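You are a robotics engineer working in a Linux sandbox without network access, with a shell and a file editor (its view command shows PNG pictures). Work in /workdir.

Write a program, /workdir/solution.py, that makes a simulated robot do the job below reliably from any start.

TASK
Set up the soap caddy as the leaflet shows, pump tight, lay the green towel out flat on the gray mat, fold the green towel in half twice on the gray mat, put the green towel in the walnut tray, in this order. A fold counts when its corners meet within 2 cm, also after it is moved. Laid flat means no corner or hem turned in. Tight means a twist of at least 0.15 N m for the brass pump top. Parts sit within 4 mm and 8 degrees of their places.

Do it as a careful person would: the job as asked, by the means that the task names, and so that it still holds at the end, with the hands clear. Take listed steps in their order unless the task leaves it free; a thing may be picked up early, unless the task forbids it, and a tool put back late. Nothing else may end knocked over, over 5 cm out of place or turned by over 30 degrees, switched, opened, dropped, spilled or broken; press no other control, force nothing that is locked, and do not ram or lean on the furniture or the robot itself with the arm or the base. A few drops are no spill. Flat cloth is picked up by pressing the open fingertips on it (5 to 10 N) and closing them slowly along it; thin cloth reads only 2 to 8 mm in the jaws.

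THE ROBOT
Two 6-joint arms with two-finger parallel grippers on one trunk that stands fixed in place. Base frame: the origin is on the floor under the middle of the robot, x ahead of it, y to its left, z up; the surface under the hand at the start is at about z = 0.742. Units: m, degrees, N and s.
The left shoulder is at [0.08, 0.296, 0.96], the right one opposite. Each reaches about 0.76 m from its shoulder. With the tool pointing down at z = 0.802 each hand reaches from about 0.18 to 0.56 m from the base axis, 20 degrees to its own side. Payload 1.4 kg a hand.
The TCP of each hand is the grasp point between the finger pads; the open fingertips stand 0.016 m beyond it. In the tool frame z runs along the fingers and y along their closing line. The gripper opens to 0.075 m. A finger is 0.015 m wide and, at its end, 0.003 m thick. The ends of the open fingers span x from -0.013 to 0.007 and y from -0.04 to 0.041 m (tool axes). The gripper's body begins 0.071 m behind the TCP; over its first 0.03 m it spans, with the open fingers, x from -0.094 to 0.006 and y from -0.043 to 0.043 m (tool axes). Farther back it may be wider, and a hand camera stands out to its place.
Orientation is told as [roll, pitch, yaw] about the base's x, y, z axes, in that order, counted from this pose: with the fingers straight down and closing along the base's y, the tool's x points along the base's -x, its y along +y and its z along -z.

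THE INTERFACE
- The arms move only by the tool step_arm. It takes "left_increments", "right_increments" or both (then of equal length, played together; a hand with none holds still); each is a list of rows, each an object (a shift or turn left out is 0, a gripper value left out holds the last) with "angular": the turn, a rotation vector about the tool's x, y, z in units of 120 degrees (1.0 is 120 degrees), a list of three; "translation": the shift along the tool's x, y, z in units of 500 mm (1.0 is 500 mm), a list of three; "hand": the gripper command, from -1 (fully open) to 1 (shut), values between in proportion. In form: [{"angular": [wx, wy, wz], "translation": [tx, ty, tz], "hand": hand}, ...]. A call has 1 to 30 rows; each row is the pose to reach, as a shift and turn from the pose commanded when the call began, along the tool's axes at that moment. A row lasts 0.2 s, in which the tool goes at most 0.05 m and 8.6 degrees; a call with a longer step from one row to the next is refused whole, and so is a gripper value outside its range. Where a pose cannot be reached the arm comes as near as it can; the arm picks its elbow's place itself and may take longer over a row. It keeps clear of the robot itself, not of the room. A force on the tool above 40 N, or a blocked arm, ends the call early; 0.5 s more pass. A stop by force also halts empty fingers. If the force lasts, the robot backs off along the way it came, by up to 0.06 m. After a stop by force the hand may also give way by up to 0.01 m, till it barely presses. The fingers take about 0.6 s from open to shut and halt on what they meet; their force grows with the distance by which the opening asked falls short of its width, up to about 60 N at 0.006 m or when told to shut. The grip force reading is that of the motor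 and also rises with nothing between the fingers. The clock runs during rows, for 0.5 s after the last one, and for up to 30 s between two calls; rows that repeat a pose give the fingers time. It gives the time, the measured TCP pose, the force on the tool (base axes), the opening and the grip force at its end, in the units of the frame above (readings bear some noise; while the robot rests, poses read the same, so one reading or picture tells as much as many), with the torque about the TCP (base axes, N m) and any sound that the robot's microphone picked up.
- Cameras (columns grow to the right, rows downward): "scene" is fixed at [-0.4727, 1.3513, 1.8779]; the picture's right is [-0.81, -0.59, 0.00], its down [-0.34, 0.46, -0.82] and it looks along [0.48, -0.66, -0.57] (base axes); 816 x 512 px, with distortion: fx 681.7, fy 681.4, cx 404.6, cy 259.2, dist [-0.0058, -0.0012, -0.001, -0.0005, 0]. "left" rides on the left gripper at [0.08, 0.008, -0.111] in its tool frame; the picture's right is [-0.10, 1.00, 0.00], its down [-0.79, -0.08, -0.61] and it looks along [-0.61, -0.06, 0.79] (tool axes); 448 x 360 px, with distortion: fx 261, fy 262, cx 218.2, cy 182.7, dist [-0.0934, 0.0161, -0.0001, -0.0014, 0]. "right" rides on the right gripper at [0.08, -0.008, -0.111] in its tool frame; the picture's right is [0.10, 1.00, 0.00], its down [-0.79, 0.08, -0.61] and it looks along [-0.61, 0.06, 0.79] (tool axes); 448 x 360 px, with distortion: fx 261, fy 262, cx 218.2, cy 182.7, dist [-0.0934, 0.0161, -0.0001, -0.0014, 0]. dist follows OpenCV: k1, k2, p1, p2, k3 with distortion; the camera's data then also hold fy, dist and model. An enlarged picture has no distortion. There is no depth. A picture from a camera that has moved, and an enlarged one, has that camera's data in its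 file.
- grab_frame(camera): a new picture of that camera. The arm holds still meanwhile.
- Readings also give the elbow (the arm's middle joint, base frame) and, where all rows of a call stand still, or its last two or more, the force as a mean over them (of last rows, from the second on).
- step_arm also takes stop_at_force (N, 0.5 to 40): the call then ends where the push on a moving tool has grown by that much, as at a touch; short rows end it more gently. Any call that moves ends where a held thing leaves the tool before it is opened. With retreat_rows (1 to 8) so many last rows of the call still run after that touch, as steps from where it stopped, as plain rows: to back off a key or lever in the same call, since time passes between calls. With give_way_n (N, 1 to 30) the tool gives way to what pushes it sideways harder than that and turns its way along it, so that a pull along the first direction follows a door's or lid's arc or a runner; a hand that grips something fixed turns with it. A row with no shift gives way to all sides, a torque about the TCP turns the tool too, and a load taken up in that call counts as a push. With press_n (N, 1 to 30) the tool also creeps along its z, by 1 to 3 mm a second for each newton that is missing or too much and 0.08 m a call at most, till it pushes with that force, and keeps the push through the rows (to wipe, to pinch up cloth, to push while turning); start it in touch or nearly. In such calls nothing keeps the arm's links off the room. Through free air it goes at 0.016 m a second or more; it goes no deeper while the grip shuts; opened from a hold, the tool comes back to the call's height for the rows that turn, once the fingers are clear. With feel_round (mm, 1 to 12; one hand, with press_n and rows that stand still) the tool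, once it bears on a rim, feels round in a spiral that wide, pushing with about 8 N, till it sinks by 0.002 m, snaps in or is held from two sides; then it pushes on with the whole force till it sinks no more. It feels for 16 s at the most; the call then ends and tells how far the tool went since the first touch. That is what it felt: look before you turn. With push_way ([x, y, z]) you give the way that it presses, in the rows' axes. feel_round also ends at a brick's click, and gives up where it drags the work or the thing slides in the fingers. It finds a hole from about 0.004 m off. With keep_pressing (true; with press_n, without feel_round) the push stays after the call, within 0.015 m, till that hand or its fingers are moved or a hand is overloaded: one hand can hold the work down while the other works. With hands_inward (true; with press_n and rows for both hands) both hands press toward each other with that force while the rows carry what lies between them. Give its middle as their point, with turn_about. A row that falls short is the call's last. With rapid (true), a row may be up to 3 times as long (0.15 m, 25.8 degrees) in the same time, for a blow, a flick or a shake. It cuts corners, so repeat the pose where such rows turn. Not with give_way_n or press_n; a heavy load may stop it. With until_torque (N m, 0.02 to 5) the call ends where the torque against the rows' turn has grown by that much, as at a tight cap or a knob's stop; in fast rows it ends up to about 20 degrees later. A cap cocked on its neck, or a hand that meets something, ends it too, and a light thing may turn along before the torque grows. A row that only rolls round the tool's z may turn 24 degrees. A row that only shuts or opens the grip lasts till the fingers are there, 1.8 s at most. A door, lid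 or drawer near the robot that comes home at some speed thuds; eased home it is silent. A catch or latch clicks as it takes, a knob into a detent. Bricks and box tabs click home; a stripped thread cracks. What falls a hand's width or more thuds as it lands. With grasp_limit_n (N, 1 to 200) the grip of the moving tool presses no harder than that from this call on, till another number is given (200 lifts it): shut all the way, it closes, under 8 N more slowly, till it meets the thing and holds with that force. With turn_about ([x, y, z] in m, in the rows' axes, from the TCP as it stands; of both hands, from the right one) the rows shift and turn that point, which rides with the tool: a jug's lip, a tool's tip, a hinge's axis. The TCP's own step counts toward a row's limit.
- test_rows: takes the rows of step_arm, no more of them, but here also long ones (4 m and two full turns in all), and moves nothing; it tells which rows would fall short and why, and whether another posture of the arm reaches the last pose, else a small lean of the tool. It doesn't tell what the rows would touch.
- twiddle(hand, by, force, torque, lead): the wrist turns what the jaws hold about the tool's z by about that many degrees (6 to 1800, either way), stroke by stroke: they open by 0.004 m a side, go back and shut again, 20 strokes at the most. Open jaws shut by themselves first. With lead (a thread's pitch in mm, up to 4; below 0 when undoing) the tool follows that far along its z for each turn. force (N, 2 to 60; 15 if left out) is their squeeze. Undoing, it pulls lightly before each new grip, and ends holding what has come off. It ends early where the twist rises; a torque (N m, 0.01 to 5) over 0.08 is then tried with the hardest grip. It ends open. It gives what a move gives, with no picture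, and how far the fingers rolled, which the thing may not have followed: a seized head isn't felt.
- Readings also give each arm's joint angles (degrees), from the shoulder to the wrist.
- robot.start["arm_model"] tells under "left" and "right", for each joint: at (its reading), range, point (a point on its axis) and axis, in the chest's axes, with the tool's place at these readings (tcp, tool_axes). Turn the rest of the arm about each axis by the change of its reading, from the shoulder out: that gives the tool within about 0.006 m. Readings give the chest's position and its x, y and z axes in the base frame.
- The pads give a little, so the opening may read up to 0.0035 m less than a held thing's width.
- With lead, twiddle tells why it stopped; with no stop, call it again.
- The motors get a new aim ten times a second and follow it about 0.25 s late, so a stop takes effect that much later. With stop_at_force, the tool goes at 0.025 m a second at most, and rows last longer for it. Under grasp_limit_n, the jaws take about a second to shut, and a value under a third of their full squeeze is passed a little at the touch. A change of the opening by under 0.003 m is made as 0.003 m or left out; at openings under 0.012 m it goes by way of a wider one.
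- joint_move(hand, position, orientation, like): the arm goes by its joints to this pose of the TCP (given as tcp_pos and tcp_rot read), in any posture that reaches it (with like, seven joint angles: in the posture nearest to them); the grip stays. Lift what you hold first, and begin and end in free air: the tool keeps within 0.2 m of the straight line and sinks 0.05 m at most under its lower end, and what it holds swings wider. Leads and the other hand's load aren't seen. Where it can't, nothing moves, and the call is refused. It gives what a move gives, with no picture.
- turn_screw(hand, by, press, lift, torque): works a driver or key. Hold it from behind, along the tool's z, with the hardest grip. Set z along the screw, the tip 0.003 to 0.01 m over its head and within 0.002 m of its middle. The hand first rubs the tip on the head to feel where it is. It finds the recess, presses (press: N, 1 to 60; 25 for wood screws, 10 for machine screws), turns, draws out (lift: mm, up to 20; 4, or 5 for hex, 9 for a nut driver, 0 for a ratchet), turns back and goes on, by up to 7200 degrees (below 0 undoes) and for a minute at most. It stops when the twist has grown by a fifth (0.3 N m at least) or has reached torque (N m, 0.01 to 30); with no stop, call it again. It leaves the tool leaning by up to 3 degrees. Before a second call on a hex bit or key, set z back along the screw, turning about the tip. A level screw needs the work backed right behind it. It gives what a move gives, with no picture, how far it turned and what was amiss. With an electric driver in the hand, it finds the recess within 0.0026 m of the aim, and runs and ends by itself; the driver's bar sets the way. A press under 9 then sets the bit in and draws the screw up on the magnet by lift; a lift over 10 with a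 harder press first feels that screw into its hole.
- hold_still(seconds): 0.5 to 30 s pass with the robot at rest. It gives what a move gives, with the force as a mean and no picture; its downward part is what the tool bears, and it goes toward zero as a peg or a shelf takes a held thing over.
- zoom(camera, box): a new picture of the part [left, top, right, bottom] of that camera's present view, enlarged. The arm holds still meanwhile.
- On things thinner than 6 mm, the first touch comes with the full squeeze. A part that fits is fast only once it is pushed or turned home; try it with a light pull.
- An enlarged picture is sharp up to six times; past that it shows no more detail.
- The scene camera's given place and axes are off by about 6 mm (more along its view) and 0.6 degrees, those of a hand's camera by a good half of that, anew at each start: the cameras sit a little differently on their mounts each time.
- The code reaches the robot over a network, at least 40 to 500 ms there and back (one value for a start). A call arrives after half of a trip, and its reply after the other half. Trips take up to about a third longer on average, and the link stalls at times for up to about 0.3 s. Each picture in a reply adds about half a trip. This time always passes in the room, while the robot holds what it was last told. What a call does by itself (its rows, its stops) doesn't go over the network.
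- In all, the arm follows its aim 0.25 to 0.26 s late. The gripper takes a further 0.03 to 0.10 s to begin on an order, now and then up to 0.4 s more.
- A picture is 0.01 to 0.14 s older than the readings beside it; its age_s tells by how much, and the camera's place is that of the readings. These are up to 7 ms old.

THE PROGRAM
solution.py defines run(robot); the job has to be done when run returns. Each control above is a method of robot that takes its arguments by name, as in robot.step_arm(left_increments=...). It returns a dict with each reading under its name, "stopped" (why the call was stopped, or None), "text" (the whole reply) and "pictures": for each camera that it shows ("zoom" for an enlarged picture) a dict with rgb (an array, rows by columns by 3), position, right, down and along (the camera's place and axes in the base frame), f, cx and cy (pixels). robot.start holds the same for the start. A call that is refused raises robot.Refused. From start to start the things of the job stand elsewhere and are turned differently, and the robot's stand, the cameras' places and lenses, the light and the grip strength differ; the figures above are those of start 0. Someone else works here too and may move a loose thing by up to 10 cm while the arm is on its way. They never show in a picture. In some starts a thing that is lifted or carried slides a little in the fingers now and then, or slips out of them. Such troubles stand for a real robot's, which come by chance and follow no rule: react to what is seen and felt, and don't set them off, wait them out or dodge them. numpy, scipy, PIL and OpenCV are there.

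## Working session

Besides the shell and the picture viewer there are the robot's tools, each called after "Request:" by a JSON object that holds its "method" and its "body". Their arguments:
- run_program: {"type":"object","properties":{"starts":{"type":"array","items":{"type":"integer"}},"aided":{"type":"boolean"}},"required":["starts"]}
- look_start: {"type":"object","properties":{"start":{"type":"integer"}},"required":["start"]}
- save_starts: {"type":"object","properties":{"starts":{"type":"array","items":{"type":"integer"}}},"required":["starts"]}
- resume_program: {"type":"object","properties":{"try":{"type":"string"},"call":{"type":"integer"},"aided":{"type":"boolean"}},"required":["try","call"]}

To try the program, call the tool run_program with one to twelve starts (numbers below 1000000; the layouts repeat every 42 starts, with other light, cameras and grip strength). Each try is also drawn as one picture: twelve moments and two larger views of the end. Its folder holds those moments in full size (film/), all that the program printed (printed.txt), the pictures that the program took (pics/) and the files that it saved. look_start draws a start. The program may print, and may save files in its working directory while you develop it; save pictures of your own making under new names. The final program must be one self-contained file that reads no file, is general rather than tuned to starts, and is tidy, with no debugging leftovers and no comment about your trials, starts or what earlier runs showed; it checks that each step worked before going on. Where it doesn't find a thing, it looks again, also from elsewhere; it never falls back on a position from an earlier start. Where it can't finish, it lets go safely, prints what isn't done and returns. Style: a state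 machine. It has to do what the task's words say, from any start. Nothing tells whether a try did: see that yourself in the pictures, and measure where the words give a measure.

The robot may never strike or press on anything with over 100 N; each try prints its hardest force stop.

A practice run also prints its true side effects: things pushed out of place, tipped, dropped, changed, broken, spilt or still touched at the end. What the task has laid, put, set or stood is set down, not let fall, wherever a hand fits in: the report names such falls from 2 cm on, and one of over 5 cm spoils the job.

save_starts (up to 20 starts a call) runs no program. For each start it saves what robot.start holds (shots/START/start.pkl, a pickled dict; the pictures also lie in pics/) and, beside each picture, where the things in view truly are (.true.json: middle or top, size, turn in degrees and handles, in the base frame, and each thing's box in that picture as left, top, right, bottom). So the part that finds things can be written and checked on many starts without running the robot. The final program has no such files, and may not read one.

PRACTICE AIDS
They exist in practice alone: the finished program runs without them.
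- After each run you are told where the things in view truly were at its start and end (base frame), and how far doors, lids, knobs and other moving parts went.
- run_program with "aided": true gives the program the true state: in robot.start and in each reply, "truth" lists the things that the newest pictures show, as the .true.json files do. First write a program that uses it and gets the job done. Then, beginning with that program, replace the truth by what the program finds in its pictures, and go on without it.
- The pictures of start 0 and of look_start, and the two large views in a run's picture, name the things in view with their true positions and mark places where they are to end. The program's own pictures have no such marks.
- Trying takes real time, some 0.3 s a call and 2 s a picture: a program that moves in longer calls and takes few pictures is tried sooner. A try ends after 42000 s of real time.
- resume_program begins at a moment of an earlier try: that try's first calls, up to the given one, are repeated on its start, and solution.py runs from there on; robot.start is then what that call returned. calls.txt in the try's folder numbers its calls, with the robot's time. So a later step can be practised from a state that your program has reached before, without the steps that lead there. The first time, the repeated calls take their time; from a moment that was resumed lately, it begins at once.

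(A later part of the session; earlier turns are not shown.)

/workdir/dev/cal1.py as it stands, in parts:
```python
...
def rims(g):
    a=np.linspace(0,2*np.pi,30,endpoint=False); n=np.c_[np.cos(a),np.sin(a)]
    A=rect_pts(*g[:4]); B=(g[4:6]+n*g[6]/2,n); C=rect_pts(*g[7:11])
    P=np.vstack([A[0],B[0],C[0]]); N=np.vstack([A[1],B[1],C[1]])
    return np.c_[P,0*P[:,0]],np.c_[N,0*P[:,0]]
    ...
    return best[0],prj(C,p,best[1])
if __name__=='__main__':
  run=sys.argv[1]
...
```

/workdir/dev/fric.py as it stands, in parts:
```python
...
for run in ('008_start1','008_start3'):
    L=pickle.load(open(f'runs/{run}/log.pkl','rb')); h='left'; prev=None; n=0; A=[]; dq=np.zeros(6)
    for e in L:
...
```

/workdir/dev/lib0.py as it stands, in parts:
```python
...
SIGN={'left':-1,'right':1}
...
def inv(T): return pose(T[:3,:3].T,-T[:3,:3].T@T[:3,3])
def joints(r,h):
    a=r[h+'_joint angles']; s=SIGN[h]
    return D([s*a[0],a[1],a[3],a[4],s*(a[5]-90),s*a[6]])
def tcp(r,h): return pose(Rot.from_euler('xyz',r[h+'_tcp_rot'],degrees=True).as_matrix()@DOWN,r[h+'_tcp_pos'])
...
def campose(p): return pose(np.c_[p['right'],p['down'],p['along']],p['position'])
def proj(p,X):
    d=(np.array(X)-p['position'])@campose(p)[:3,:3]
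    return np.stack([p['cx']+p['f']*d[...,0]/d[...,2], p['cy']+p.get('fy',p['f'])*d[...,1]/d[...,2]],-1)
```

View /workdir/dev/a.png

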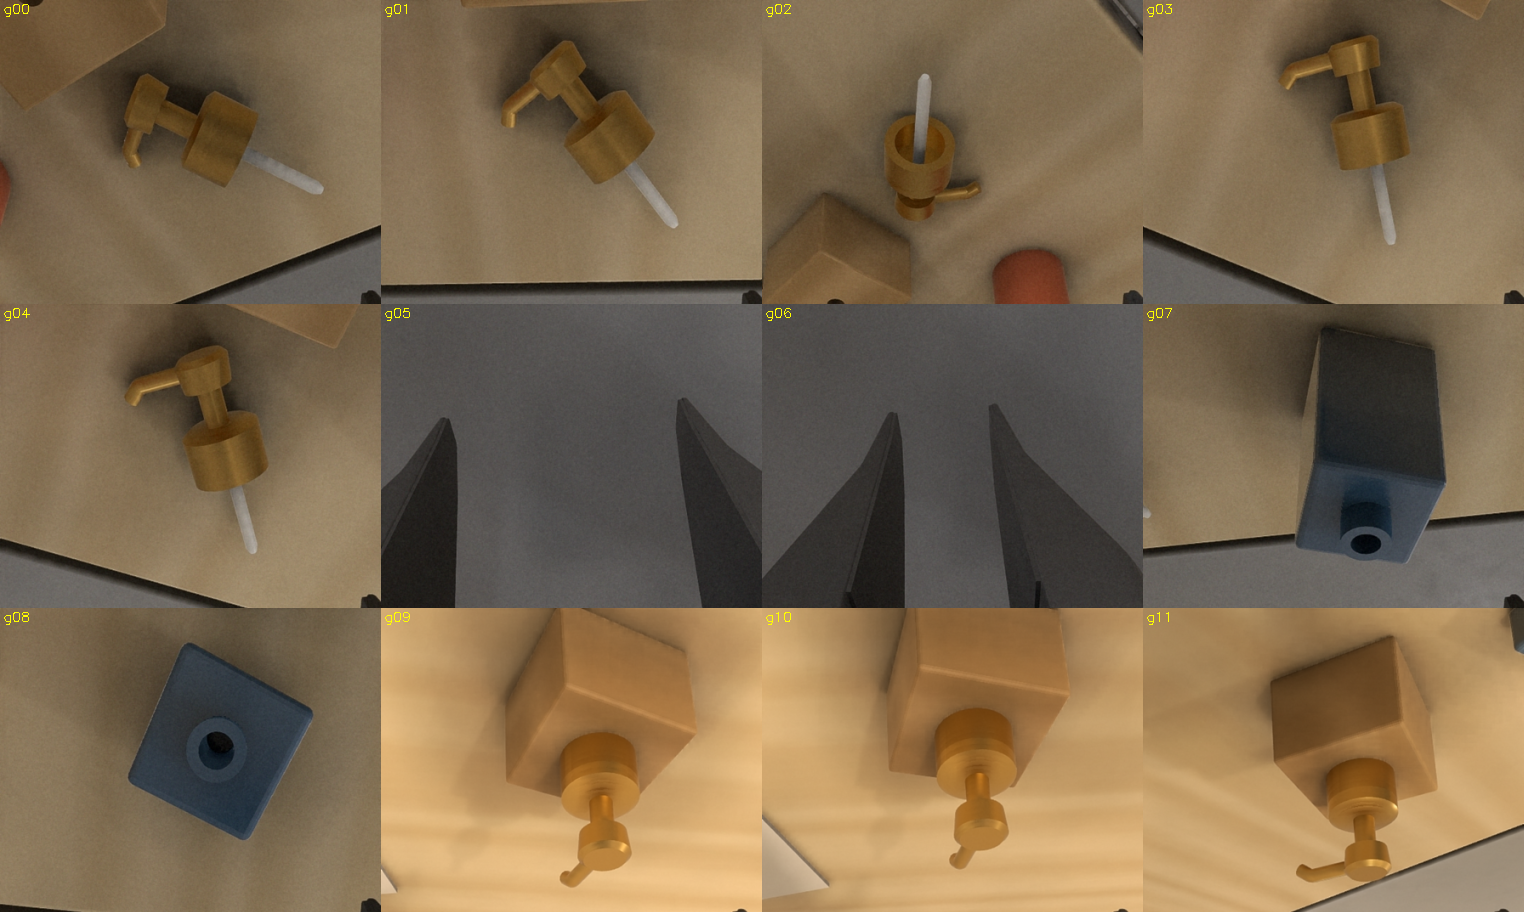

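```bash
cd /workdir; cat > dev/col.py <<'E'
import pickle, numpy as np, json, cv2, collections
np.set_printoptions(precision=2,suppress=True,linewidth=170)
import sys; sys.path.insert(0,'dev')
from lib0 import proj
S=collections.defaultdict(list)
def feat(c): c=np.log(np.asarray(c,float)+4); return np.stack([c[...,0]-c[...,1],c[...,1]-c[...,2],c.mean(-1)],-1)
for s in range(40):
    d=pickle.load(open(f'shots/{s}/start.pkl','rb'))
    mat=[t for c in ('scene','left','right') for t in json.load(open(f'shots/{s}/pics/000_{c}.true.json'))['things'] if t['name']=='gray mat'][0]['top']
    for c in ('left','right'):
        p=d['pictures'][c]; im=cv2.GaussianBlur(p['rgb'],(0,0),1); F=feat(im)
        g=np.mgrid[-.2:.2:.01,-.6:.55:.01].reshape(2,-1).T
        U=proj(p,np.c_[g+mat[:2],0*g[:,0]+.74]).round().astype(int); ok=(U[:,0]>=0)&(U[:,0]<448)&(U[:,1]>=0)&(U[:,1]<145)
        inm=(abs(g[:,0])<.13)&(abs(g[:,1])<.18); outm=(abs(g[:,0])>.18)|(abs(g[:,1])>.23)
        V=F[U[ok&outm,1],U[ok&outm,0]]; V=V[(V[:,1]>.2)&(V[:,0]<.4)]
        if len(V)<60: continue
        w=np.median(V,0); S['wood abs'].append(w)
        if (ok&inm).sum()>30: m=np.median(F[U[ok&inm,1],U[ok&inm,0]],0); S['mat abs'].append(m); S['mat'].append(m-w)
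        for t in json.load(open(f'shots/{s}/pics/000_{c}.true.json'))['things']:
            b=t.get('box')
            if not b or b[0]<1 or b[1]<1 or b[2]>446 or b[3]>165: continue
            R=F[b[1]:b[3],b[0]:b[2]]; h,ww=R.shape[:2]
            if 'pump top' in t['name']: R=R.reshape(-1,3); R=R[np.argsort(-R[:,1])[:len(R)//6]]
            else: R=R[h//3:2*h//3+1,ww//3:2*ww//3+1].reshape(-1,3)
            S[t['name']].append(np.median(R,0)-w)
        G=F[(F[...,0]-w[0]<-.2)&(F[...,1]-w[1]>-.25)]
        if len(G)>1500: S['towel'].append(np.median(G,0)-w)
        S['finger'].append(np.median(F[300:340,150:300].reshape(-1,3),0)-w)
for k,v in S.items():
    v=np.array(v); print(k.ljust(20),len(v),'med',np.median(v,0),'min',v.min(0),'max',v.max(0),'sd',v.std(0))
E
python3 dev/col.py
```

```text
wood abs             80 med [0.18 0.33 4.87] min [0.09 0.25 3.77] max [0.35 0.41 5.17] sd [0.07 0.03 0.38]
mat abs              47 med [0.05 0.06 4.77] min [-0.05 -0.01  4.36] max [0.1  0.12 5.06] sd [0.03 0.03 0.13]
mat                  47 med [-0.14 -0.27  0.02] min [-0.29 -0.29 -0.3 ] max [-0.11 -0.24  0.88] sd [0.07 0.01 0.41]
marble soap caddy    6 med [-0.09 -0.22  0.26] min [-0.1  -0.22  0.22] max [-0.09 -0.21  0.36] sd [0.   0.   0.05]
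pump stand           5 med [0.08 0.14 0.03] min [ 0.07  0.12 -0.06] max [0.08 0.14 0.07] sd [0.01 0.01 0.05]
finger               80 med [-0.13 -0.28 -0.72] min [-0.32 -0.35 -1.08] max [-0.08 -0.22  0.26] sd [0.07 0.03 0.39]
towel                31 med [-0.24 -0.21  0.32] min [-0.26 -0.23 -0.25] max [-0.22 -0.05  0.73] sd [0.01 0.06 0.32]
square soap bottle   6 med [-0.32 -0.42 -0.44] min [-0.4  -0.46 -0.51] max [-0.27 -0.4  -0.36] sd [0.04 0.02 0.05]
soap dish            18 med [-0.25 -0.38 -0.52] min [-0.36 -0.44 -0.6 ] max [-0.21 -0.35 -0.36] sd [0.05 0.03 0.06]
guest soap           23 med [-0.04  0.04  0.14] min [-0.06  0.    0.03] max [-0.02  0.07  0.39] sd [0.01 0.02 0.08]
votive candle        18 med [ 0.52  0.14 -0.39] min [ 0.49  0.11 -0.5 ] max [ 0.53  0.15 -0.33] sd [0.01 0.01 0.04]
brass pump top       3 med [ 0.14  0.4  -0.36] min [ 0.13  0.38 -0.81] max [ 0.16  0.46 -0.35] sd [0.01 0.03 0.21]
```

```bash
cd /workdir; cat > dev/rect.py <<'E'
import sys; sys.path.insert(0,'dev')
from lib0 import *
np.set_printoptions(precision=4,suppress=True,linewidth=170)
def ray(p,u):
    K=np.array([[p['f'],0,p['cx']-.5],[0,p['fy'],p['cy']-.5],[0,0,1]]); x=cv2.undistortPoints(np.array([[u]],float),K,np.array(p['dist']))[0,0]
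    d=campose(p)[:3,:3]@[*x,1]; return d/np.linalg.norm(d)
S=[pickle.load(open(f'shots/{s}/start.pkl','rb')) for s in range(40)]
def tri(obs):
    A=0;b=0
    for s,u in obs:
        p=S[s]['pictures']['scene']; d=ray(p,u); M=np.eye(3)-np.outer(d,d); A=A+M; b=b+M@p['position']
    return np.linalg.solve(A,b)
print('front-left top',tri([(0,(412,370)),(1,(460,309)),(4,(421,366)),(5,(405,339))]))
print('rear-left top',tri([(0,(510,409)),(1,(619,337)),(4,(540,444))]),'bottom',tri([(0,(508,429)),(1,(619,380)),(4,(537,473))]))
# fingertips
for h in SIGN:
    A=[]
    for d in S:
        p=d['pictures'][h]; g=cv2.resize(cv2.GaussianBlur(p['rgb'].astype(np.float32).mean(2),(0,0),.5),None,fx=8,fy=8,interpolation=cv2.INTER_CUBIC); T=tcp(d,h); o=[]
        for sg in (-1,1):
            u=proj(p,(T@[.003,sg*.039,.016,1])[:3]); u=(u-[p['cx'],p['cy']])*.99+[p['cx'],p['cy']]; x,y=(u*8).astype(int)
            R=g[y-130:y+130,x-110:x+110]; bg=R[:40]
            if bg.std()>6 or bg.mean()<95: break
            m=R<(bg.mean()+np.percentile(R[-30:],15))/2
            r=np.nonzero(m.any(1))[0][0]; c=np.nonzero(m[r:r+16])[1].mean()
            o.append(T[:3,:3].T@ray(p,((x-110+c+.5)/8-.5,(y-130+r)/8-.5)))
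        if len(o)==2: A.append((o,(inv(T)@campose(p))[:3,3]))
    o=np.array([a[0] for a in A]); c=np.mean([a[1] for a in A],0); m=np.median(o,0)
    print(h,len(A),c,[c+v*(.0155-c[2])/v[2] for v in m],1.48*np.median(abs(o-m),0)*.15)
out=[]
for s,mx,my in ((2,.405,.055),(16,.355,.005)):
    p=S[s]['pictures']['scene']; u,v=np.meshgrid(np.arange(800),np.arange(450))
    m=proj(p,np.stack([mx+.6-v*.002,my+.8-u*.002,np.full(u.shape,.74)],-1)).astype(np.float32)
    o=cv2.remap(p['rgb'][:,:,::-1],m[...,0],m[...,1],cv2.INTER_CUBIC); o[::50,::4]=0; o[::4,::50]=0; out.append(o)
cv2.imwrite('dev/a.png',np.hstack(out))
E
python3 dev/rect.py
```

```text
front-left top [0.1635 0.4426 0.8473]
rear-left top [-0.0864  0.4727  0.8569] bottom [-0.091   0.4779  0.8026]
left 2 [ 0.0804  0.0094 -0.1125] [array([ 0.0067, -0.0386,  0.0155]), array([0.0067, 0.0391, 0.0155])] [[0.0005 0.0015 0.0003]
 [0.0002 0.0011 0.0004]]
right 16 [ 0.0792 -0.0072 -0.1115] [array([ 0.004 , -0.039 ,  0.0155]), array([0.0035, 0.0401, 0.0155])] [[0.0022 0.0015 0.0014]
 [0.0024 0.0024 0.001 ]]
```

View /workdir/dev/a.png

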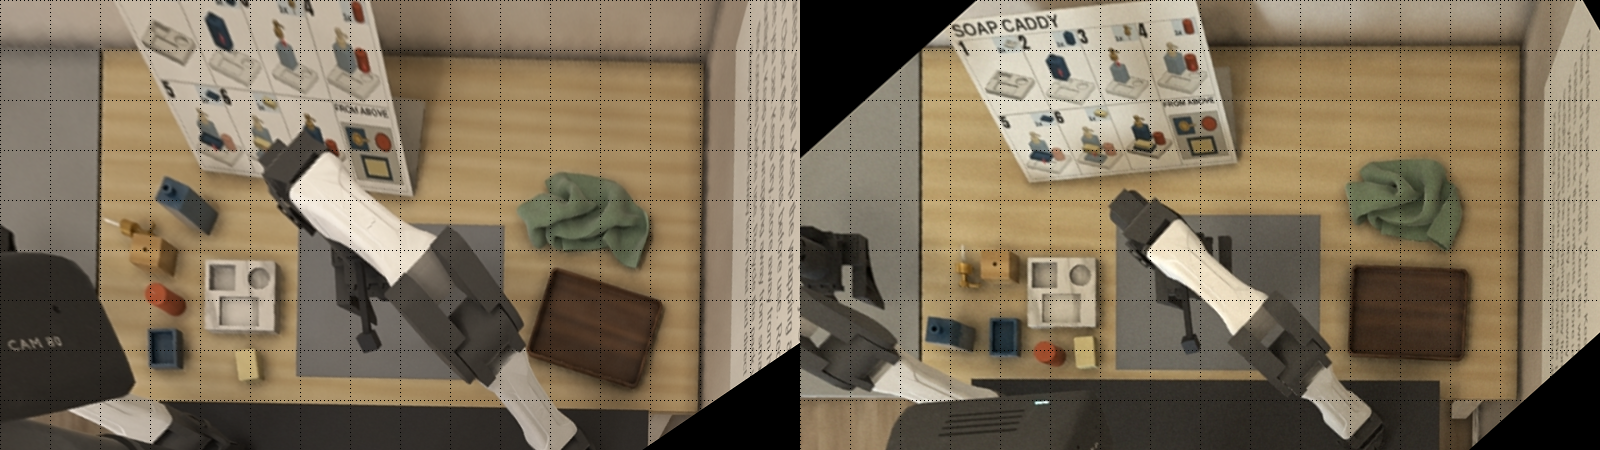

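```bash
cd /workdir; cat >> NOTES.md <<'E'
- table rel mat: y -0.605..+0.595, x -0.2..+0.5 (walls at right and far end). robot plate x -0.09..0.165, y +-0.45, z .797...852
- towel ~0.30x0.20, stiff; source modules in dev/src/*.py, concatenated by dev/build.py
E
cat > dev/src/10_geometry.py <<'E'
"""Sets up the soap caddy, then spreads the towel, folds it twice and lays it in the tray.

The job is a state machine (class Job, at the end). Above it stand its means: the arms'
kinematics, models of the things, edge fitting in the hand cameras' pictures (which also
calibrates the arms), motion with collision checks, and the handling of parts and of cloth.
Lengths are in m, angles in radians; poses are 4 x 4 matrices in the base frame.
"""
import itertools

import cv2
import numpy as np
from scipy.spatial.transform import Rotation

DEG = np.pi / 180
TABLE = 0.740
MAT_TOP = 0.742
OPEN = 0.075
FINGERTIP = 0.016
UP = np.array([0.0, 0.0, 1.0])


class Setback(Exception):
    """A step did not work out and may be tried again."""


# ---------------------------------------------------------------- poses

def turn(axis, angle):
    """Turn about the x, y or z axis; an array of angles gives an array of poses."""
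    i, j = {'x': (1, 2), 'y': (2, 0), 'z': (0, 1)}[axis]
    out = np.zeros(np.shape(angle) + (4, 4)) + np.eye(4)
    out[..., i, i] = out[..., j, j] = np.cos(angle)
    out[..., j, i] = np.sin(angle)
    out[..., i, j] = -np.sin(angle)
    return out


def shift(offset):
    out = np.zeros(np.shape(offset)[:-1] + (4, 4)) + np.eye(4)
    out[..., :3, 3] = offset
    return out


def spin(vector):
    out = np.eye(4)
    out[:3, :3] = Rotation.from_rotvec(vector).as_matrix()
    return out


def raised(pose, height):
    return shift(np.multiply.outer(height, UP)) @ pose


def inverse(pose):
    return np.linalg.inv(pose)


def apply(pose, points):
    """Points (n x 3) carried by one pose or by each of an array of poses."""
    points = np.asarray(points, float)
    if points.ndim == 1:
        return pose[..., :3, :3] @ points + pose[..., :3, 3]
    return points @ np.swapaxes(pose[..., :3, :3], -1, -2) + pose[..., None, :3, 3]


def norm(vectors):
    return np.linalg.norm(vectors, axis=-1)


def unit(vectors):
    return vectors / np.maximum(norm(vectors), 1e-12)[..., None]


def bearing(vector):
    return np.arctan2(vector[..., 1], vector[..., 0])


def heading(angle):
    return np.stack([np.cos(angle), np.sin(angle), np.zeros(np.shape(angle))], -1)


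def wrap(angle, period=2 * np.pi):
    return (angle + period / 2) % period - period / 2


def between(first, second):
    """Shift and rotation vector, in base axes, from one pose to another."""
    return second[:3, 3] - first[:3, 3], Rotation.from_matrix(second[:3, :3] @ first[:3, :3].T).as_rotvec()


def nudged(pose, offset, vector):
    """The pose shifted, and turned about its own origin, in base axes."""
    return shift(pose[:3, 3] + offset) @ spin(vector) @ shift(-pose[:3, 3]) @ pose


def line(first, second, step=0.015, twist=6 * DEG):
    """Evenly spaced poses after the first one up to the second."""
    offset, vector = between(first, second)
    count = max(1, int(np.ceil(max(norm(offset) / step, norm(vector) / twist))))
    return np.array([nudged(first, offset * k / count, vector * k / count) for k in range(1, count + 1)])


def hand_pose(position, yaw=0.0, tilt=0.0, lean=0.0):
    """Fingers down, camera facing yaw; tilt swings the fingers that way, lean swings them sideways."""
    return shift(position) @ turn('z', yaw) @ turn('y', np.pi - np.asarray(tilt)) @ turn('x', lean)


def grid(*axes):
    """All combinations of the given values, as one flat array for each axis."""
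    return [axis.ravel() for axis in np.meshgrid(*axes, indexing='ij')]


# ---------------------------------------------------------------- kinematics

ARM_BASE = {'left': np.array([0.06, 0.3, 0.96]), 'right': np.array([0.06, -0.3, 0.96])}
LINKS = [('z', (0, 0, 0)), ('y', (0.02, 0, 0)), ('y', (0, 0, 0.264)), ('y', (-0.06, 0, 0.245)),
         ('x', (0, 0, 0.074)), ('z', (0, 0, 0))]
WRIST_TO_TCP = np.array([0.044, 0.0, 0.1663])
JOINT_LOW = np.array([-140, -60, 20, -88, -88, -118]) * DEG
JOINT_HIGH = np.array([140, 115, 150, 88, 88, 118]) * DEG
LINK_MASSES = [(1, 1.4, (0, 0, 0.13)), (2, 1.0, (-0.03, 0, 0.12)), (3, 0.5, (0, 0, 0.04)),
               (4, 0.4, (0, 0, 0)), (5, 0.7, (0.005, 0, 0.07))]


def link_frames(side, joints):
    frame, frames = shift(ARM_BASE[side]), []
    for k, (axis, offset) in enumerate(LINKS):
        frame = frame @ shift(offset) @ turn(axis, joints[..., k])
        frames.append(frame)
    return frames


def forward(side, joints):
    return link_frames(side, joints)[-1] @ shift(WRIST_TO_TCP)


def joint_axes(frames):
    """A point on each joint's axis, and its direction."""
    points = np.stack([frame[..., :3, 3] for frame in frames], -2)
    axes = np.stack([frame[..., :3, 'xyz'.index(link[0])] for frame, link in zip(frames, LINKS)], -2)
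    return points, axes


def backward(side, pose):
    """Joint angles for a pose or an array of poses; out of reach, the elbow is past its limit."""
    wrist = apply(pose, -WRIST_TO_TCP) - ARM_BASE[side]
    swing = bearing(wrist)
    rest = turn('z', -swing) @ pose
    pitch = np.arctan2(rest[..., 0, 2], rest[..., 2, 2]) % (2 * np.pi)
    out = norm(wrist[..., :2]) - 0.02 - 0.074 * np.sin(pitch)
    high = wrist[..., 2] - 0.074 * np.cos(pitch)
    upper, lower = 0.264, np.hypot(0.06, 0.245)
    bend = np.arccos(np.clip((out ** 2 + high ** 2 - upper ** 2 - lower ** 2) / (2 * upper * lower), -1, 1))
    shoulder = np.arctan2(out, high) - np.arctan2(lower * np.sin(bend), upper + lower * np.cos(bend))
    elbow = bend + np.arctan2(0.06, 0.245)
    return np.stack([swing, shoulder, elbow, pitch - shoulder - elbow,
                     -np.arcsin(np.clip(rest[..., 1, 2], -1, 1)),
                     np.arctan2(rest[..., 1, 0], rest[..., 1, 1])], -1)


def leeway(joints):
    """How far the joints are from their nearest limit."""
    return np.minimum(joints - JOINT_LOW, JOINT_HIGH - joints).min(-1)


def gravity_load(side, joints):
    """Torque of the arm's own weight on joints 2 to 5, in units of its usual size."""
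    frames = link_frames(side, joints)
    points, axes = joint_axes(frames)
    torque = np.zeros(np.shape(joints))
    for link, mass, centre in LINK_MASSES:
        lever = apply(frames[link], centre)[..., None, :] - points
        torque[..., :link + 1] += (np.cross(lever, -9.81 * mass * UP) * axes).sum(-1)[..., :link + 1]
    return torque[..., 1:5] / [6, 3, 0.5, 0.3]


class Rig:
    """How an arm and its camera truly stand, as against the motors' readings.

    The values are 6 joint offsets, 4 sags under load, 3 backlashes and 6 errors of the camera's mount.
    """
    SPREAD = np.array([0.02] * 6 + [0.008] * 4 + [0.002] * 3 + [0.003] * 3 + [0.007] * 3)

    def __init__(self, side, stated_mount):
        self.side = side
        self.stated_mount = stated_mount
        self.values = np.zeros(len(self.SPREAD))

    def basis(self, joints, play):
        out = np.zeros(np.shape(joints) + (13,))
        out[..., range(6), range(6)] = 1
        out[..., range(1, 5), range(6, 10)] = gravity_load(self.side, joints)
        out[..., (0, 4, 5), range(10, 13)] = (play + 0 * joints)[..., (0, 4, 5)]
        return out

    def error(self, joints, play=0.0):
        """True joint angles less the read ones; play tells which way each joint last went."""
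        return self.basis(joints, play) @ self.values[:13]

    def mount(self):
        return self.stated_mount @ shift(self.values[13:16]) @ spin(self.values[16:])


E
cat > dev/src/20_things.py <<'E'
# ---------------------------------------------------------------- shapes

def ball(radius):
    lattice = np.array([p for p in itertools.product((-1, 0, 1), repeat=3) if any(p)], float)
    return unit(lattice) * radius


def block(size, rounding, foot=0.0):
    """Corner points of a box with rounded edges that stands on the height foot."""
    half = np.array(size) / 2 - rounding
    corners = np.array(list(itertools.product((-1, 1), repeat=3)))
    points = [corner * half + p for corner in corners for p in ball(rounding) if (p * corner >= 0).all()]
    return np.array(points) + [0, 0, foot + size[2] / 2]


def drum(radius, foot, top, bevel=0.0005):
    around = heading(np.arange(32) * np.pi / 16)
    levels = [(radius - bevel, foot), (radius, foot + bevel), (radius, top - bevel), (radius - bevel, top)]
    return np.vstack([around * r + UP * z for r, z in levels])


def rod(start, end, radius):
    return np.vstack([ball(radius) + start, ball(radius) + end])


def round_rim(centre, diameter, count=28):
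    """Points and outward directions along the edge of a round hollow."""
    outward = heading(np.arange(count) * 2 * np.pi / count)
    return np.hstack([centre + outward * diameter / 2, outward])


def square_rim(centre, size, count=10):
    along = np.linspace(-0.85, 0.85, count)[:, None]
    half = np.array([size[0], size[1], 0]) / 2
    sides = [(heading(a), heading(a + np.pi / 2)) for a in np.arange(4) * np.pi / 2]
    return np.vstack([np.hstack([centre + (out + along * side) * half, out + 0 * along]) for out, side in sides])


class Solid:
    """A box, or an upright cylinder, for collision and line-of-sight checks."""

    def __init__(self, pose, size, is_round=False):
        self.pose, self.half, self.is_round = pose, np.array(size) / 2, is_round

    def placed(self, pose):
        return Solid(pose @ self.pose, self.half * 2, self.is_round)

    def extent(self):
        return np.abs(self.pose[:3, :3]) @ self.half

    def distance(self, points):
        local = apply(inverse(self.pose), points)
        if self.is_round:
            beyond = np.stack([norm(local[..., :2]), np.abs(local[..., 2])], -1) - self.half[1:]
        else:
            beyond = np.abs(local) - self.half
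        return norm(np.maximum(beyond, 0)) + np.minimum(beyond.max(-1), 0)

    def hides(self, eye, points, margin=0.001):
        back = inverse(self.pose)
        start = apply(back, eye)
        way = apply(back, points) - start + 1e-12
        first, second = (-self.half - margin - start) / way, (self.half + margin - start) / way
        enter, leave = np.minimum(first, second).max(-1), np.maximum(first, second).min(-1)
        return (enter < leave) & (leave > 0) & (enter < 1 - 0.004 / norm(way))


def box_solid(size, foot=0.0, x=0.0):
    return Solid(shift([x, 0, foot + size[2] / 2]), size)


def drum_solid(radius, foot, top):
    return Solid(shift([0, 0, (foot + top) / 2]), (2 * radius, 2 * radius, top - foot), True)


class Thing:
    """A rigid thing: convex pieces and rims for the cameras, solids for the hands, and its pose.

    The colour is told against the table's wood (log red/green, log green/blue, log brightness),
    as lower and upper bounds.
    """

    def __init__(self, name, colour, pieces, solids, rims=()):
        self.name, self.colour, self.pieces, self.own_solids = name, np.array(colour), pieces, solids
        self.rims = np.vstack(rims) if len(rims) else np.zeros((0, 6))
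        self.points = np.vstack(pieces)
        self.middle = (self.points.min(0) + self.points.max(0)) / 2
        self.pose = None

    def centre(self):
        return apply(self.pose, self.middle)

    def solids(self, pose=None):
        pose = self.pose if pose is None else pose
        return [] if pose is None else [solid.placed(pose) for solid in self.own_solids]

    def resting(self, attitude, floor=TABLE):
        """The pose in which it lies on the floor in that attitude, its middle over the origin."""
        middle = apply(attitude, self.middle)
        return shift([-middle[0], -middle[1], floor - apply(attitude, self.points)[:, 2].min()]) @ attitude


# ---------------------------------------------------------------- the things of the job

BLUE = [(-0.9, -0.9, -1.4), (-0.19, -0.31, 0.1)]
RED = [(0.3, -0.1, -1.2), (0.9, 0.45, 0.2)]
CREAM = [(-0.12, -0.02, -0.1), (-0.022, 0.14, 0.6)]
BRASS = [(0.03, 0.23, -1.3), (0.3, 1.2, 0.3)]
BEECH = [(0.05, 0.05, -0.7), (0.17, 0.25, 0.3)]
WHITE = [(-0.18, -0.34, -0.15), (-0.04, -0.15, 0.8)]
GRAY = [(-0.2, -0.38, -0.6), (-0.06, -0.18, 0.05)]
WALNUT = [(0.06, -0.25, -1.9), (0.4, 0.1, -0.55)]
GREEN = [(-0.6, -0.27, -1.6), (-0.175, 0.15, 0.3)]

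MAT_SIZE = (0.31, 0.41)
CADDY_HEIGHT = 0.022
BOTTLE_POCKET = np.array([0.0335, 0.034, CADDY_HEIGHT])
CANDLE_POCKET = np.array([0.0335, -0.0375, CADDY_HEIGHT])
DISH_POCKET = np.array([-0.032, 0.0, CADDY_HEIGHT])
BOTTLE_SHOULDER = 0.076
BOTTLE_HEIGHT = 0.090
STAND_HEIGHT = 0.040
TUBE_LENGTH = 0.036
LEAFLET_LEAN = 20 * DEG


def make_things():
    board = shift([0.003, 0, 0]) @ turn('y', LEAFLET_LEAN)
    things = [
        Thing('mat', GRAY, [block(MAT_SIZE + (0.002,), 0.0001)], []),
        Thing('caddy', WHITE, [block((0.136, 0.136, CADDY_HEIGHT), 0.002)],
              [box_solid((0.136, 0.136, CADDY_HEIGHT))],
              [square_rim(BOTTLE_POCKET, (0.051, 0.051)), round_rim(CANDLE_POCKET, 0.043),
               square_rim(DISH_POCKET, (0.0573, 0.0773))]),
        Thing('bottle', BLUE,
              [block((0.05, 0.05, BOTTLE_SHOULDER), 0.002), drum(0.010, BOTTLE_SHOULDER, BOTTLE_HEIGHT)],
              [box_solid((0.05, 0.05, BOTTLE_SHOULDER)), drum_solid(0.010, BOTTLE_SHOULDER, BOTTLE_HEIGHT)],
              [round_rim(UP * BOTTLE_HEIGHT, 0.012, 16)]),
        Thing('candle', RED, [drum(0.021, 0, 0.05, 0.002)], [drum_solid(0.021, 0, 0.05)]),
        Thing('dish', BLUE, [block((0.056, 0.076, 0.018), 0.002)], [box_solid((0.056, 0.076, 0.018))],
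              [square_rim(UP * 0.018, (0.042, 0.062))]),
        Thing('soap', CREAM, [block((0.04, 0.06, 0.022), 0.004)], [box_solid((0.04, 0.06, 0.022))]),
        Thing('stand', BEECH, [block((0.056, 0.056, STAND_HEIGHT), 0.002)],
              [box_solid((0.056, 0.056, STAND_HEIGHT))]),
        Thing('pump', BRASS,
              [drum(0.015, 0, 0.02), drum(0.004, 0.02, 0.035), drum(0.009, 0.035, 0.045, 0.001),
               rod((0, 0, 0.04), (0.026, 0, 0.04), 0.003), rod((0.026, 0, 0.04), (0.03, 0, 0.035), 0.0028),
               rod((0, 0, 0), (0, 0, 0.0025 - TUBE_LENGTH), 0.0025)],
              [drum_solid(0.015, 0, 0.02), drum_solid(0.009, 0.02, 0.045),
               box_solid((0.033, 0.006, 0.011), 0.032, 0.0165), drum_solid(0.0025, -TUBE_LENGTH, 0)]),
        Thing('tray', WALNUT, [block((0.18, 0.23, 0.022), 0.004)], [box_solid((0.18, 0.23, 0.022))]),
        Thing('leaflet', WHITE, [apply(board, block((0.006, 0.42, 0.28), 0.0005))],
              [Solid(board @ shift([0.05, 0, 0.14]), (0.106, 0.42, 0.28))]),
    ]
    return {thing.name: thing for thing in things}


# ---------------------------------------------------------------- the robot's own shape

FINGER_OUTLINE = [(0.006, -0.065), (0.006, FINGERTIP), (-0.008, FINGERTIP), (-0.049, -0.028),
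                  (-0.075, -0.043), (-0.096, -0.048), (-0.096, -0.065)]


def finger_thickness(z):
    return np.interp(z, (-0.065, -0.055, -0.035, -0.01, FINGERTIP), (0.024, 0.024, 0.015, 0.008, 0.003))


def finger_skin():
    """Points on both faces of a finger whose pad lies at y = 0."""
    corners = np.array(FINGER_OUTLINE)
    flat = [a + (b - a) * t for a, b in zip(corners, corners[1:])
            for t in np.linspace(0, 1, int(norm(b - a) / 0.007) + 1, endpoint=False)]
    flat += [(x, z) for z in (0.003, -0.009, -0.021, -0.036, -0.055) for x in np.arange(-0.005, z - 0.016, -0.013)]
    x, z = np.array(flat).T
    return np.vstack([np.stack([x, 0 * x, z], -1), np.stack([x, finger_thickness(z), z], -1)])


FINGER_SKIN = finger_skin()
HAND_BALLS = np.array(
    [(x, y, -0.08, 0.014) for x in (-0.084, -0.064, -0.044, -0.024, -0.005) for y in (-0.032, -0.011, 0.011, 0.032)]
    + [(-0.044, 0, z, 0.032) for z in (-0.11, -0.135, -0.16, -0.185)] + [(-0.08, 0, -0.105, 0.02)]
    + [(x, 0, -0.122, 0.012) for x in (0.0, 0.02, 0.04, 0.06)] + [(0.086, 0, -0.12, 0.023)])
ARM_BALLS = {1: [(0, 0, z, 0.045) for z in (0.07, 0.14, 0.2)],
             2: [(0, 0, 0, 0.055)] + [(-0.06, 0, z, 0.042) for z in (0.04, 0.09, 0.14, 0.19, 0.245)],
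             3: [(0, 0, 0.035, 0.036), (-0.07, 0, 0.068, 0.046)]}
ROBOT_BODY = [Solid(shift([0.037, 0, 0.824]), (0.256, 0.91, 0.058)), Solid(shift([0, 0, 1.3]), (0.1, 0.1, 0.9), True),
              Solid(shift([0.06, 0.3, 0.92]), (0.12, 0.12, 0.16), True),
              Solid(shift([0.06, -0.3, 0.92]), (0.12, 0.12, 0.16), True)]


def finger_points(opening):
    one = FINGER_SKIN + [0, opening / 2, 0]
    return np.vstack([one, one * [1, -1, 1]])


E
cat > dev/src/30_vision.py <<'E'
# ---------------------------------------------------------------- pictures

WHOLE_VIEW = [0, 0, 448, 360]
OPPONENT = np.array([[3.0, -3.0, 0.0], [0.0, 2.0, -2.0], [1 / 3, 1 / 3, 1 / 3]], np.float32)
HUE = np.array([[1.0, -1.0, 0.0], [0.0, 1.0, -1.0], [1 / 3, 1 / 3, 1 / 3]], np.float32)


def blur(image, sigma):
    return cv2.GaussianBlur(image, (0, 0), sigma)


def sample(image, pixels):
    """The image's values at these pixels (... x 2), interpolated; zero outside of it."""
    flat = np.clip(pixels.reshape(-1, 2), -1e4, 1e4).astype(np.float32)
    padded = np.zeros((len(flat) // 1024 + 1, 1024, 2), np.float32)
    padded.reshape(-1, 2)[:len(flat)] = flat
    values = cv2.remap(image, padded, None, cv2.INTER_LINEAR)
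    return values.reshape((-1,) + image.shape[2:])[:len(flat)].reshape(pixels.shape[:-1] + image.shape[2:])


def disc(radius):
    return cv2.getStructuringElement(cv2.MORPH_ELLIPSE, (2 * radius + 1, 2 * radius + 1))


class View:
    """One picture of a hand's camera, with the best knowledge of where it was taken from."""
    SLACK = np.array([0.003, 0.002, 0.002, 0.003, 0.003, 0.003])

    def __init__(self, picture, rig, play, opening, usual_wood=None):
        self.rig, self.opening = rig, opening
        self.rgb = blur(np.asarray(picture['rgb'], np.float32), 0.7)
        self.focal, self.middle = picture['f'], np.array([picture['cx'], picture['cy']]) - 0.5
        self.joints = backward(rig.side, stated_camera(picture) @ inverse(rig.stated_mount))
        self.basis = rig.basis(self.joints, play)
        self.slack = np.zeros(6)
        self.update()
        self.free = self.beside_gripper()
        self.hue = np.log(blur(self.rgb, 0.8) + 4) @ HUE.T
        self.wood = self.table_colour(usual_wood)
        self.cache = {}

    def update(self):
        frames = link_frames(self.rig.side, self.joints + self.basis @ self.rig.values[:13] + self.slack)
        self.pivots, self.axes = joint_axes(frames)
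        self.tool = frames[-1] @ shift(WRIST_TO_TCP)
        self.camera = self.tool @ self.rig.mount()
        self.eye = self.camera[:3, 3]

    def local(self, points):
        return (points - self.eye) @ self.camera[:3, :3]

    def project(self, points):
        local = self.local(points)
        return self.middle + self.focal * local[..., :2] / np.maximum(local[..., 2:], 1e-4)

    def rays(self, pixels):
        flat = (np.asarray(pixels, float) - self.middle) / self.focal
        return unit(flat @ self.camera[:3, :2].T + self.camera[:3, 2])

    def on_level(self, pixels, height):
        rays = self.rays(pixels)
        return self.eye + rays * ((height - self.eye[2]) / np.minimum(rays[..., 2:], -1e-6))

    def beside_gripper(self):
        """1 where the picture shows the room, 0 at its border and where it shows the hand itself."""
        free = np.zeros(self.rgb.shape[:2], np.uint8)
        free[1:-1, 1:-1] = 1
        palm = block((0.1, 0.1 + self.opening / 3, 0.03), 0.001, -0.094) - [0.044, 0, 0]
        fingers = finger_points(self.opening).reshape(2, -1, 3)
        hulls = [palm] + [f[f[:, 0] > -0.05] for f in fingers] + [f[f[:, 2] < -0.027] for f in fingers]
        for points in hulls:
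            pixels = np.round(self.project(apply(self.tool, points))).astype(np.int32)
            cv2.fillConvexPoly(free, cv2.convexHull(pixels), 0)
        margin = 0.011 if self.rig.values.any() else 0.04
        return cv2.erode(free, disc(int(self.focal * margin) + 1)).astype(np.float32)

    def table_colour(self, usual):
        """Colour of the table's wood in this picture; the usual one where little of it shows."""
        rows, columns = np.mgrid[0:self.rgb.shape[0]:4, 0:self.rgb.shape[1]:4]
        spots = self.on_level(np.stack([columns, rows], -1), TABLE)
        hue = self.hue[rows, columns]
        wood = (self.free[rows, columns] > 0) & (spots[..., 0] > 0.3) & (spots[..., 0] < 0.85)
        wood &= (np.abs(spots[..., 1]) < 0.7) & (hue[..., 1] > 0.21) & (hue[..., 1] < 0.48)
        wood &= (hue[..., 0] > 0.05) & (hue[..., 0] < 0.26) & (hue[..., 2] > 4.35)
        if wood.sum() > 400:
            return np.median(hue[wood], 0)
        return np.array([0.16, 0.33, 4.9], np.float32) if usual is None else usual

    def likeness(self, colour):
        """From 0 to 1 for each pixel: whether its colour lies within these bounds."""
        key = np.asarray(colour).tobytes()
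        if key not in self.cache:
            hue = self.hue - self.wood
            inside = np.minimum(hue - colour[0], colour[1] - hue) / [0.02, 0.04, 0.15]
            self.cache[key] = np.clip(inside.min(-1) + 0.5, 0, 1).astype(np.float32)
        return self.cache[key]

    def edge_field(self):
        """Strength and direction of the picture's edges, as a vector of the doubled angle."""
        if 'edges' not in self.cache:
            tones = np.log(blur(self.rgb, 1.4) + 15) @ OPPONENT.T
            across, down = cv2.Sobel(tones, cv2.CV_32F, 1, 0), cv2.Sobel(tones, cv2.CV_32F, 0, 1)
            xx, yy, xy = (across ** 2).sum(-1), (down ** 2).sum(-1), (across * down).sum(-1)
            self.cache['edges'] = np.stack([xx - yy, 2 * xy], -1) / (xx + yy + 0.04)[..., None]
        return self.cache['edges']

    def shows(self, points, solids=()):
        seen = sample(self.free, self.project(points)) > 0.99
        for solid in solids:
            seen &= ~solid.hides(self.eye, points)
        return seen

    def outline(self, thing, pose, spacing=5):
        """Points on the thing's outline and rims: places, outward directions in the picture, pieces.

        Rim points have the piece number -1.
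        """
        places, outwards, numbers, hulls = [np.zeros((0, 3))], [np.zeros((0, 2))], [np.zeros(0, int)], []
        for number, piece in enumerate(thing.pieces):
            world = apply(pose, piece)
            world = world[self.local(world)[:, 2] > 0.01]
            if len(world) < len(piece):
                continue
            pixels = self.project(world)
            ring = cv2.convexHull(pixels.astype(np.float32), returnPoints=False)[:, 0]
            following = np.roll(ring, -1)
            sides = pixels[following] - pixels[ring]
            normals = unit(sides[:, ::-1] * [1, -1])
            run = np.concatenate([[0], np.cumsum(norm(sides))])
            count = int(np.clip(run[-1] / spacing, 6, 90))
            stations = (np.arange(count) + 0.5) * run[-1] / count
            side = np.searchsorted(run, stations) - 1
            part = (stations - run[side]) / np.diff(run)[side]
            near, far = self.local(world[ring[side]])[:, 2], self.local(world[following[side]])[:, 2]
            part = (part * near / (part * near + (1 - part) * far))[:, None]
            places.append(world[ring[side]] * (1 - part) + world[following[side]] * part)
            outwards.append(normals[side])
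            numbers.append(np.full(count, number))
            hulls.append((number, normals, (normals * pixels[ring]).sum(-1)))
        places, outwards, numbers = np.vstack(places), np.vstack(outwards), np.concatenate(numbers)
        keep = np.ones(len(places), bool)
        for number, normals, levels in hulls if len(hulls) > 1 else ():
            keep &= (numbers == number) | ((self.project(places) @ normals.T - levels).max(-1) > 1.5)
        places, outwards, numbers = places[keep], outwards[keep], numbers[keep]
        rim = apply(pose, thing.rims[:, :3])
        if len(rim) and unit(self.eye - rim[0]) @ pose[:3, 2] > 0.25:
            out = thing.rims[:, 3:] @ pose[:3, :3].T * 1e-4
            normals = unit((self.project(rim + np.cross(out, pose[:3, 2])) - self.project(rim))[:, ::-1] * [1, -1])
            normals *= np.sign(((self.project(rim + out) - self.project(rim)) * normals).sum(-1))[:, None]
            places, outwards = np.vstack([places, rim]), np.vstack([outwards, normals])
            numbers = np.concatenate([numbers, np.full(len(rim), -1)])
        return places, outwards, numbers

    def edge_marks(self, thing, reach, solids):
        """Finds the picture's edges within reach (pixels) of the thing's expected ones.

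        Gives the thing's own points, the pixels found, their directions, and how many were sought.
        """
        places, outwards, numbers = self.outline(thing, thing.pose)
        seen = self.shows(places, solids)
        places, outwards, is_rim = places[seen], outwards[seen], numbers[seen] < 0
        pixels = self.project(places)
        steps = np.arange(-reach - 1, reach + 1.01, 0.25)
        track = pixels[:, None] + outwards[:, None] * steps[:, None]
        sideways = outwards[:, None, ::-1] * [1, -1]
        profile = sum(sample(self.rgb, track + sideways * k) for k in (-1.5, 0, 1.5)) / 3
        change = ((profile[:, 8:] - profile[:, :-8]) / (profile.mean(1, keepdims=True) + 15)) @ OPPONENT.T
        strength = np.where(is_rim[:, None], change[..., 2], norm(change))
        peaks = (strength >= np.roll(strength, 1, 1)) & (strength >= np.roll(strength, -1, 1))
        peaks[:, [0, -1]] = False
        weighed = strength * peaks * np.exp(-0.5 * (steps[4:-4] / reach) ** 2)
        found = pixels + outwards * steps[4:-4][weighed.argmax(1)][:, None]
        good = (weighed.max(1) > 0.045) & (sample(self.free, found) > 0.99)
        return apply(inverse(thing.pose), places[good]), found[good], outwards[good], len(places)

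    def match(self, thing, pose, offsets, solids):
        """Sum of the evidence along the outline for each offset of the pose, and the points counted."""
        places, outwards, numbers = self.outline(thing, pose, 6)
        seen = self.shows(places, solids)
        outwards, numbers = outwards[seen], numbers[seen]
        pixels = self.project(places[seen] + offsets[:, None])
        doubled = np.stack([outwards[:, 0] ** 2 - outwards[:, 1] ** 2, 2 * outwards.prod(-1)], -1)
        edge = (sample(self.edge_field(), pixels) * doubled).sum(-1)
        like = self.likeness(thing.colour)
        step = sample(like, pixels - 2.5 * outwards) - sample(like, pixels + 2.5 * outwards)
        plain = (numbers < 0) | (numbers == 5)
        return np.where(plain, edge, (edge + step) / 2).sum(-1), seen.sum()


def stated_camera(picture):
    pose = shift(picture['position'])
    pose[:3, :3] = Rotation.from_matrix(np.stack([picture[k] for k in ('right', 'down', 'along')], -1)).as_matrix()
    return pose


def others(things, *but):
    """The solids of all things that are known, but for the given ones."""
    return [solid for thing in things if thing not in but for solid in thing.solids()]


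def evidence(views, thing, pose, solids, offsets=np.zeros((1, 3))):
    """How well the pictures bear out the thing at each offset of the pose: about 0 to 1."""
    sums, counts = zip(*(view.match(thing, pose, offsets, solids) for view in views))
    return sum(sums) / (sum(counts) + 15)


def best_pose(views, thing, poses, solids, span, step):
    """The best of these poses, each tried at level offsets up to span, and its evidence."""
    ticks = np.arange(-round(span / step), round(span / step) + 1) * step
    offsets = np.stack(grid(ticks, ticks, [0.0]), -1)
    scores = np.array([evidence(views, thing, pose, solids, offsets) for pose in poses])
    which, where = np.unravel_index(scores.argmax(), scores.shape)
    return shift(offsets[where]) @ poses[which], scores.max()


class Chart:
    """A grid on a level plane, onto which pictures are laid."""

    def __init__(self, low, high, height, cell):
        self.low, self.height, self.cell = np.array(low, float), height, cell
        x, y = np.meshgrid(np.arange(low[0], high[0], cell), np.arange(low[1], high[1], cell))
        self.points = np.stack([x, y, np.full(x.shape, height)], -1)

    def place(self, cells):
        cells = np.asarray(cells, float)
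        return np.concatenate([self.low + cells * self.cell, np.full(cells.shape[:-1] + (1,), self.height)], -1)

    def cells(self, places):
        return (places[..., :2] - self.low) / self.cell

    def votes(self, views, colour, solids=()):
        """For each cell, how many pictures show the colour there, and how many show the cell at all."""
        total, count = np.zeros((2,) + self.points.shape[:2], np.float32)
        for view in views:
            seen = view.shows(self.points, solids)
            total += sample(view.likeness(colour), view.project(self.points)) * seen
            count += seen
        return total, count

    def patches(self, views, colour, width, number, solids=()):
        """The likeliest middles of a patch of this colour and width."""
        total, count = self.votes(views, colour, solids)
        share = total / (count + 0.5)
        score = blur(share, 0.3 * width / self.cell) - 0.7 * blur(share, 0.8 * width / self.cell)
        found = []
        for _ in range(number):
            _, top, _, cell = cv2.minMaxLoc(score)
            if top > 0.03:
                found.append(self.place(cell))
            cv2.circle(score, cell, int(0.8 * width / self.cell), -1.0, -1)
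        return found


# ---------------------------------------------------------------- fitting

def firmness(spread, axes=np.eye(3)):
    """Inverse covariance of a pose from its spread along and about these axes."""
    frame = np.kron(np.eye(2), axes)
    return frame @ np.diag(1 / np.square(spread)) @ frame.T


ON_TABLE = firmness([0.02, 0.02, 0.0001, 0.001, 0.001, 0.3])
ANY_WAY = firmness([0.01, 0.01, 0.002, 0.1, 0.1, 0.3])
FINGER_APEX = np.array([0.004, 0.0018, 0.0155])


def fingertip_marks(views):
    """Where one hand's open fingertips show in whole views, as (tool point, pixel) pairs."""
    first = views[0]
    steady = np.percentile([view.rgb.mean(-1) for view in views], 75, axis=0).astype(np.float32)
    marks = []
    for way in (-1, 1):
        tip = (FINGER_APEX + [0, first.opening / 2, 0]) * [1, way, 1]
        window = first.project(apply(first.tool, tip)) + np.stack(np.meshgrid(*[np.arange(-16, 16, 0.125)] * 2), -1)
        patch = sample(steady, window)
        dark = patch < (np.median(patch[:40]) + np.percentile(patch[-40:], 12)) / 2
        _, labels, stats, _ = cv2.connectedComponentsWithStats(dark.astype(np.uint8))
        if len(stats) > 1:
            finger = labels == 1 + stats[1:, cv2.CC_STAT_AREA].argmax()
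            row = finger.any(1).argmax()
            if row > 8:
                marks.append((tip, window[row, int(np.nonzero(finger[row:row + 16])[1].mean())]))
    return marks


class Fit:
    """Least squares that brings the things' edges onto those in the pictures.

    It varies the poses of the loose things (a dict of their firmness), each picture's own small
    joint errors unless the cameras count as known, and the calibration of the given rigs.
    """

    def __init__(self, views, loose, fixed, scenery, rigs=(), known_cameras=False):
        self.views, self.loose, self.scenery = views, loose, scenery
        self.things = list(loose) + list(fixed)
        self.rigs, self.slack_views = list(rigs), [] if known_cameras else views
        self.first_pose = {thing: thing.pose for thing in loose}
        self.columns, self.size = {}, 0
        for owner in [*self.rigs, *self.slack_views, *loose]:
            count = len(Rig.SPREAD) if owner in self.rigs else 6
            self.columns[owner] = np.arange(self.size, self.size + count)
            self.size += count
        self.tips = []
        for rig in self.rigs:
            whole = [view for view in views if view.rig is rig and view.focal < 300]
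            self.tips += [(whole[0], *mark) for mark in fingertip_marks(whole)]

    def run(self, reaches=(5, 3, 2)):
        for reach in reaches:
            marks = [(view, thing, *view.edge_marks(thing, reach, others(self.scenery, thing))[:3])
                     for view in self.views for thing in self.things]
            self.solve([mark for mark in marks if len(mark[2]) > 5], max(0.6, reach / 4))

    def solve(self, marks, tolerance, rounds=3):
        for _ in range(rounds):
            self.matrix, self.slope = np.zeros((self.size, self.size)), np.zeros(self.size)
            self.add_priors()
            for view, thing, points, pixels, outwards in marks:
                self.add_marks(view, thing, apply(thing.pose, points), pixels, outwards, tolerance)
            for view, tip, pixel in self.tips:
                self.add_marks(view, None, apply(view.tool, [tip, tip]), np.array([pixel, pixel]), np.eye(2), 20)
            self.take_step(-np.linalg.solve(self.matrix, self.slope))

    def add(self, columns, matrix, slope):
        self.matrix[np.ix_(columns, columns)] += matrix
        self.slope[columns] += slope

    def add_priors(self):
        for rig in self.rigs:
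            self.add(self.columns[rig], np.diag(Rig.SPREAD ** -2), rig.values / Rig.SPREAD ** 2)
        for view in self.slack_views:
            self.add(self.columns[view], np.diag(View.SLACK ** -2), view.slack / View.SLACK ** 2)
        for thing, firm in self.loose.items():
            self.add(self.columns[thing], firm, firm @ np.concatenate(between(self.first_pose[thing], thing.pose)))

    def add_marks(self, view, thing, places, pixels, outwards, tolerance):
        """Adds edge marks of a thing or, without one, marks of the hand's own fingers."""
        local = view.local(places)
        miss = ((view.project(places) - pixels) * outwards).sum(-1)
        pull = np.hstack([outwards, -(outwards * local[:, :2]).sum(-1, keepdims=True) / local[:, 2:]])
        pull *= view.focal / local[:, 2:]
        world_pull = pull @ view.camera[:3, :3].T
        by_joint = -np.einsum('njk,nk->nj', np.cross(view.axes, places[:, None] - view.pivots), world_pull)
        by_joint *= thing is not None
        blocks = {view: by_joint, view.rig: np.hstack([by_joint @ view.basis, -pull, -np.cross(local, pull)])}
        if thing in self.loose:
            blocks[thing] = np.hstack([world_pull, np.cross(places - thing.pose[:3, 3], world_pull)])
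        owners = [owner for owner in blocks if owner in self.columns]
        if owners:
            jacobian = np.hstack([blocks[owner] for owner in owners])
            weight = (1 if thing else 6) / (1 + (miss / tolerance) ** 2)
            self.add(np.concatenate([self.columns[owner] for owner in owners]),
                     jacobian.T * weight @ jacobian, jacobian.T * weight @ miss)

    def take_step(self, step):
        for rig in self.rigs:
            rig.values = rig.values + step[self.columns[rig]]
        for view in self.slack_views:
            view.slack = view.slack + step[self.columns[view]]
            view.update()
        for thing in self.loose:
            thing.pose = nudged(thing.pose, *step[self.columns[thing]].reshape(2, 3))


def yawed(pose, angles):
    """The pose turned about the upright through the base's origin by each of the angles."""
    return turn('z', np.asarray(angles, float)) @ pose


def calibrate(rig, views, anchors, loose):
    """First calibration of an arm, from the things that show in its still unsure pictures.

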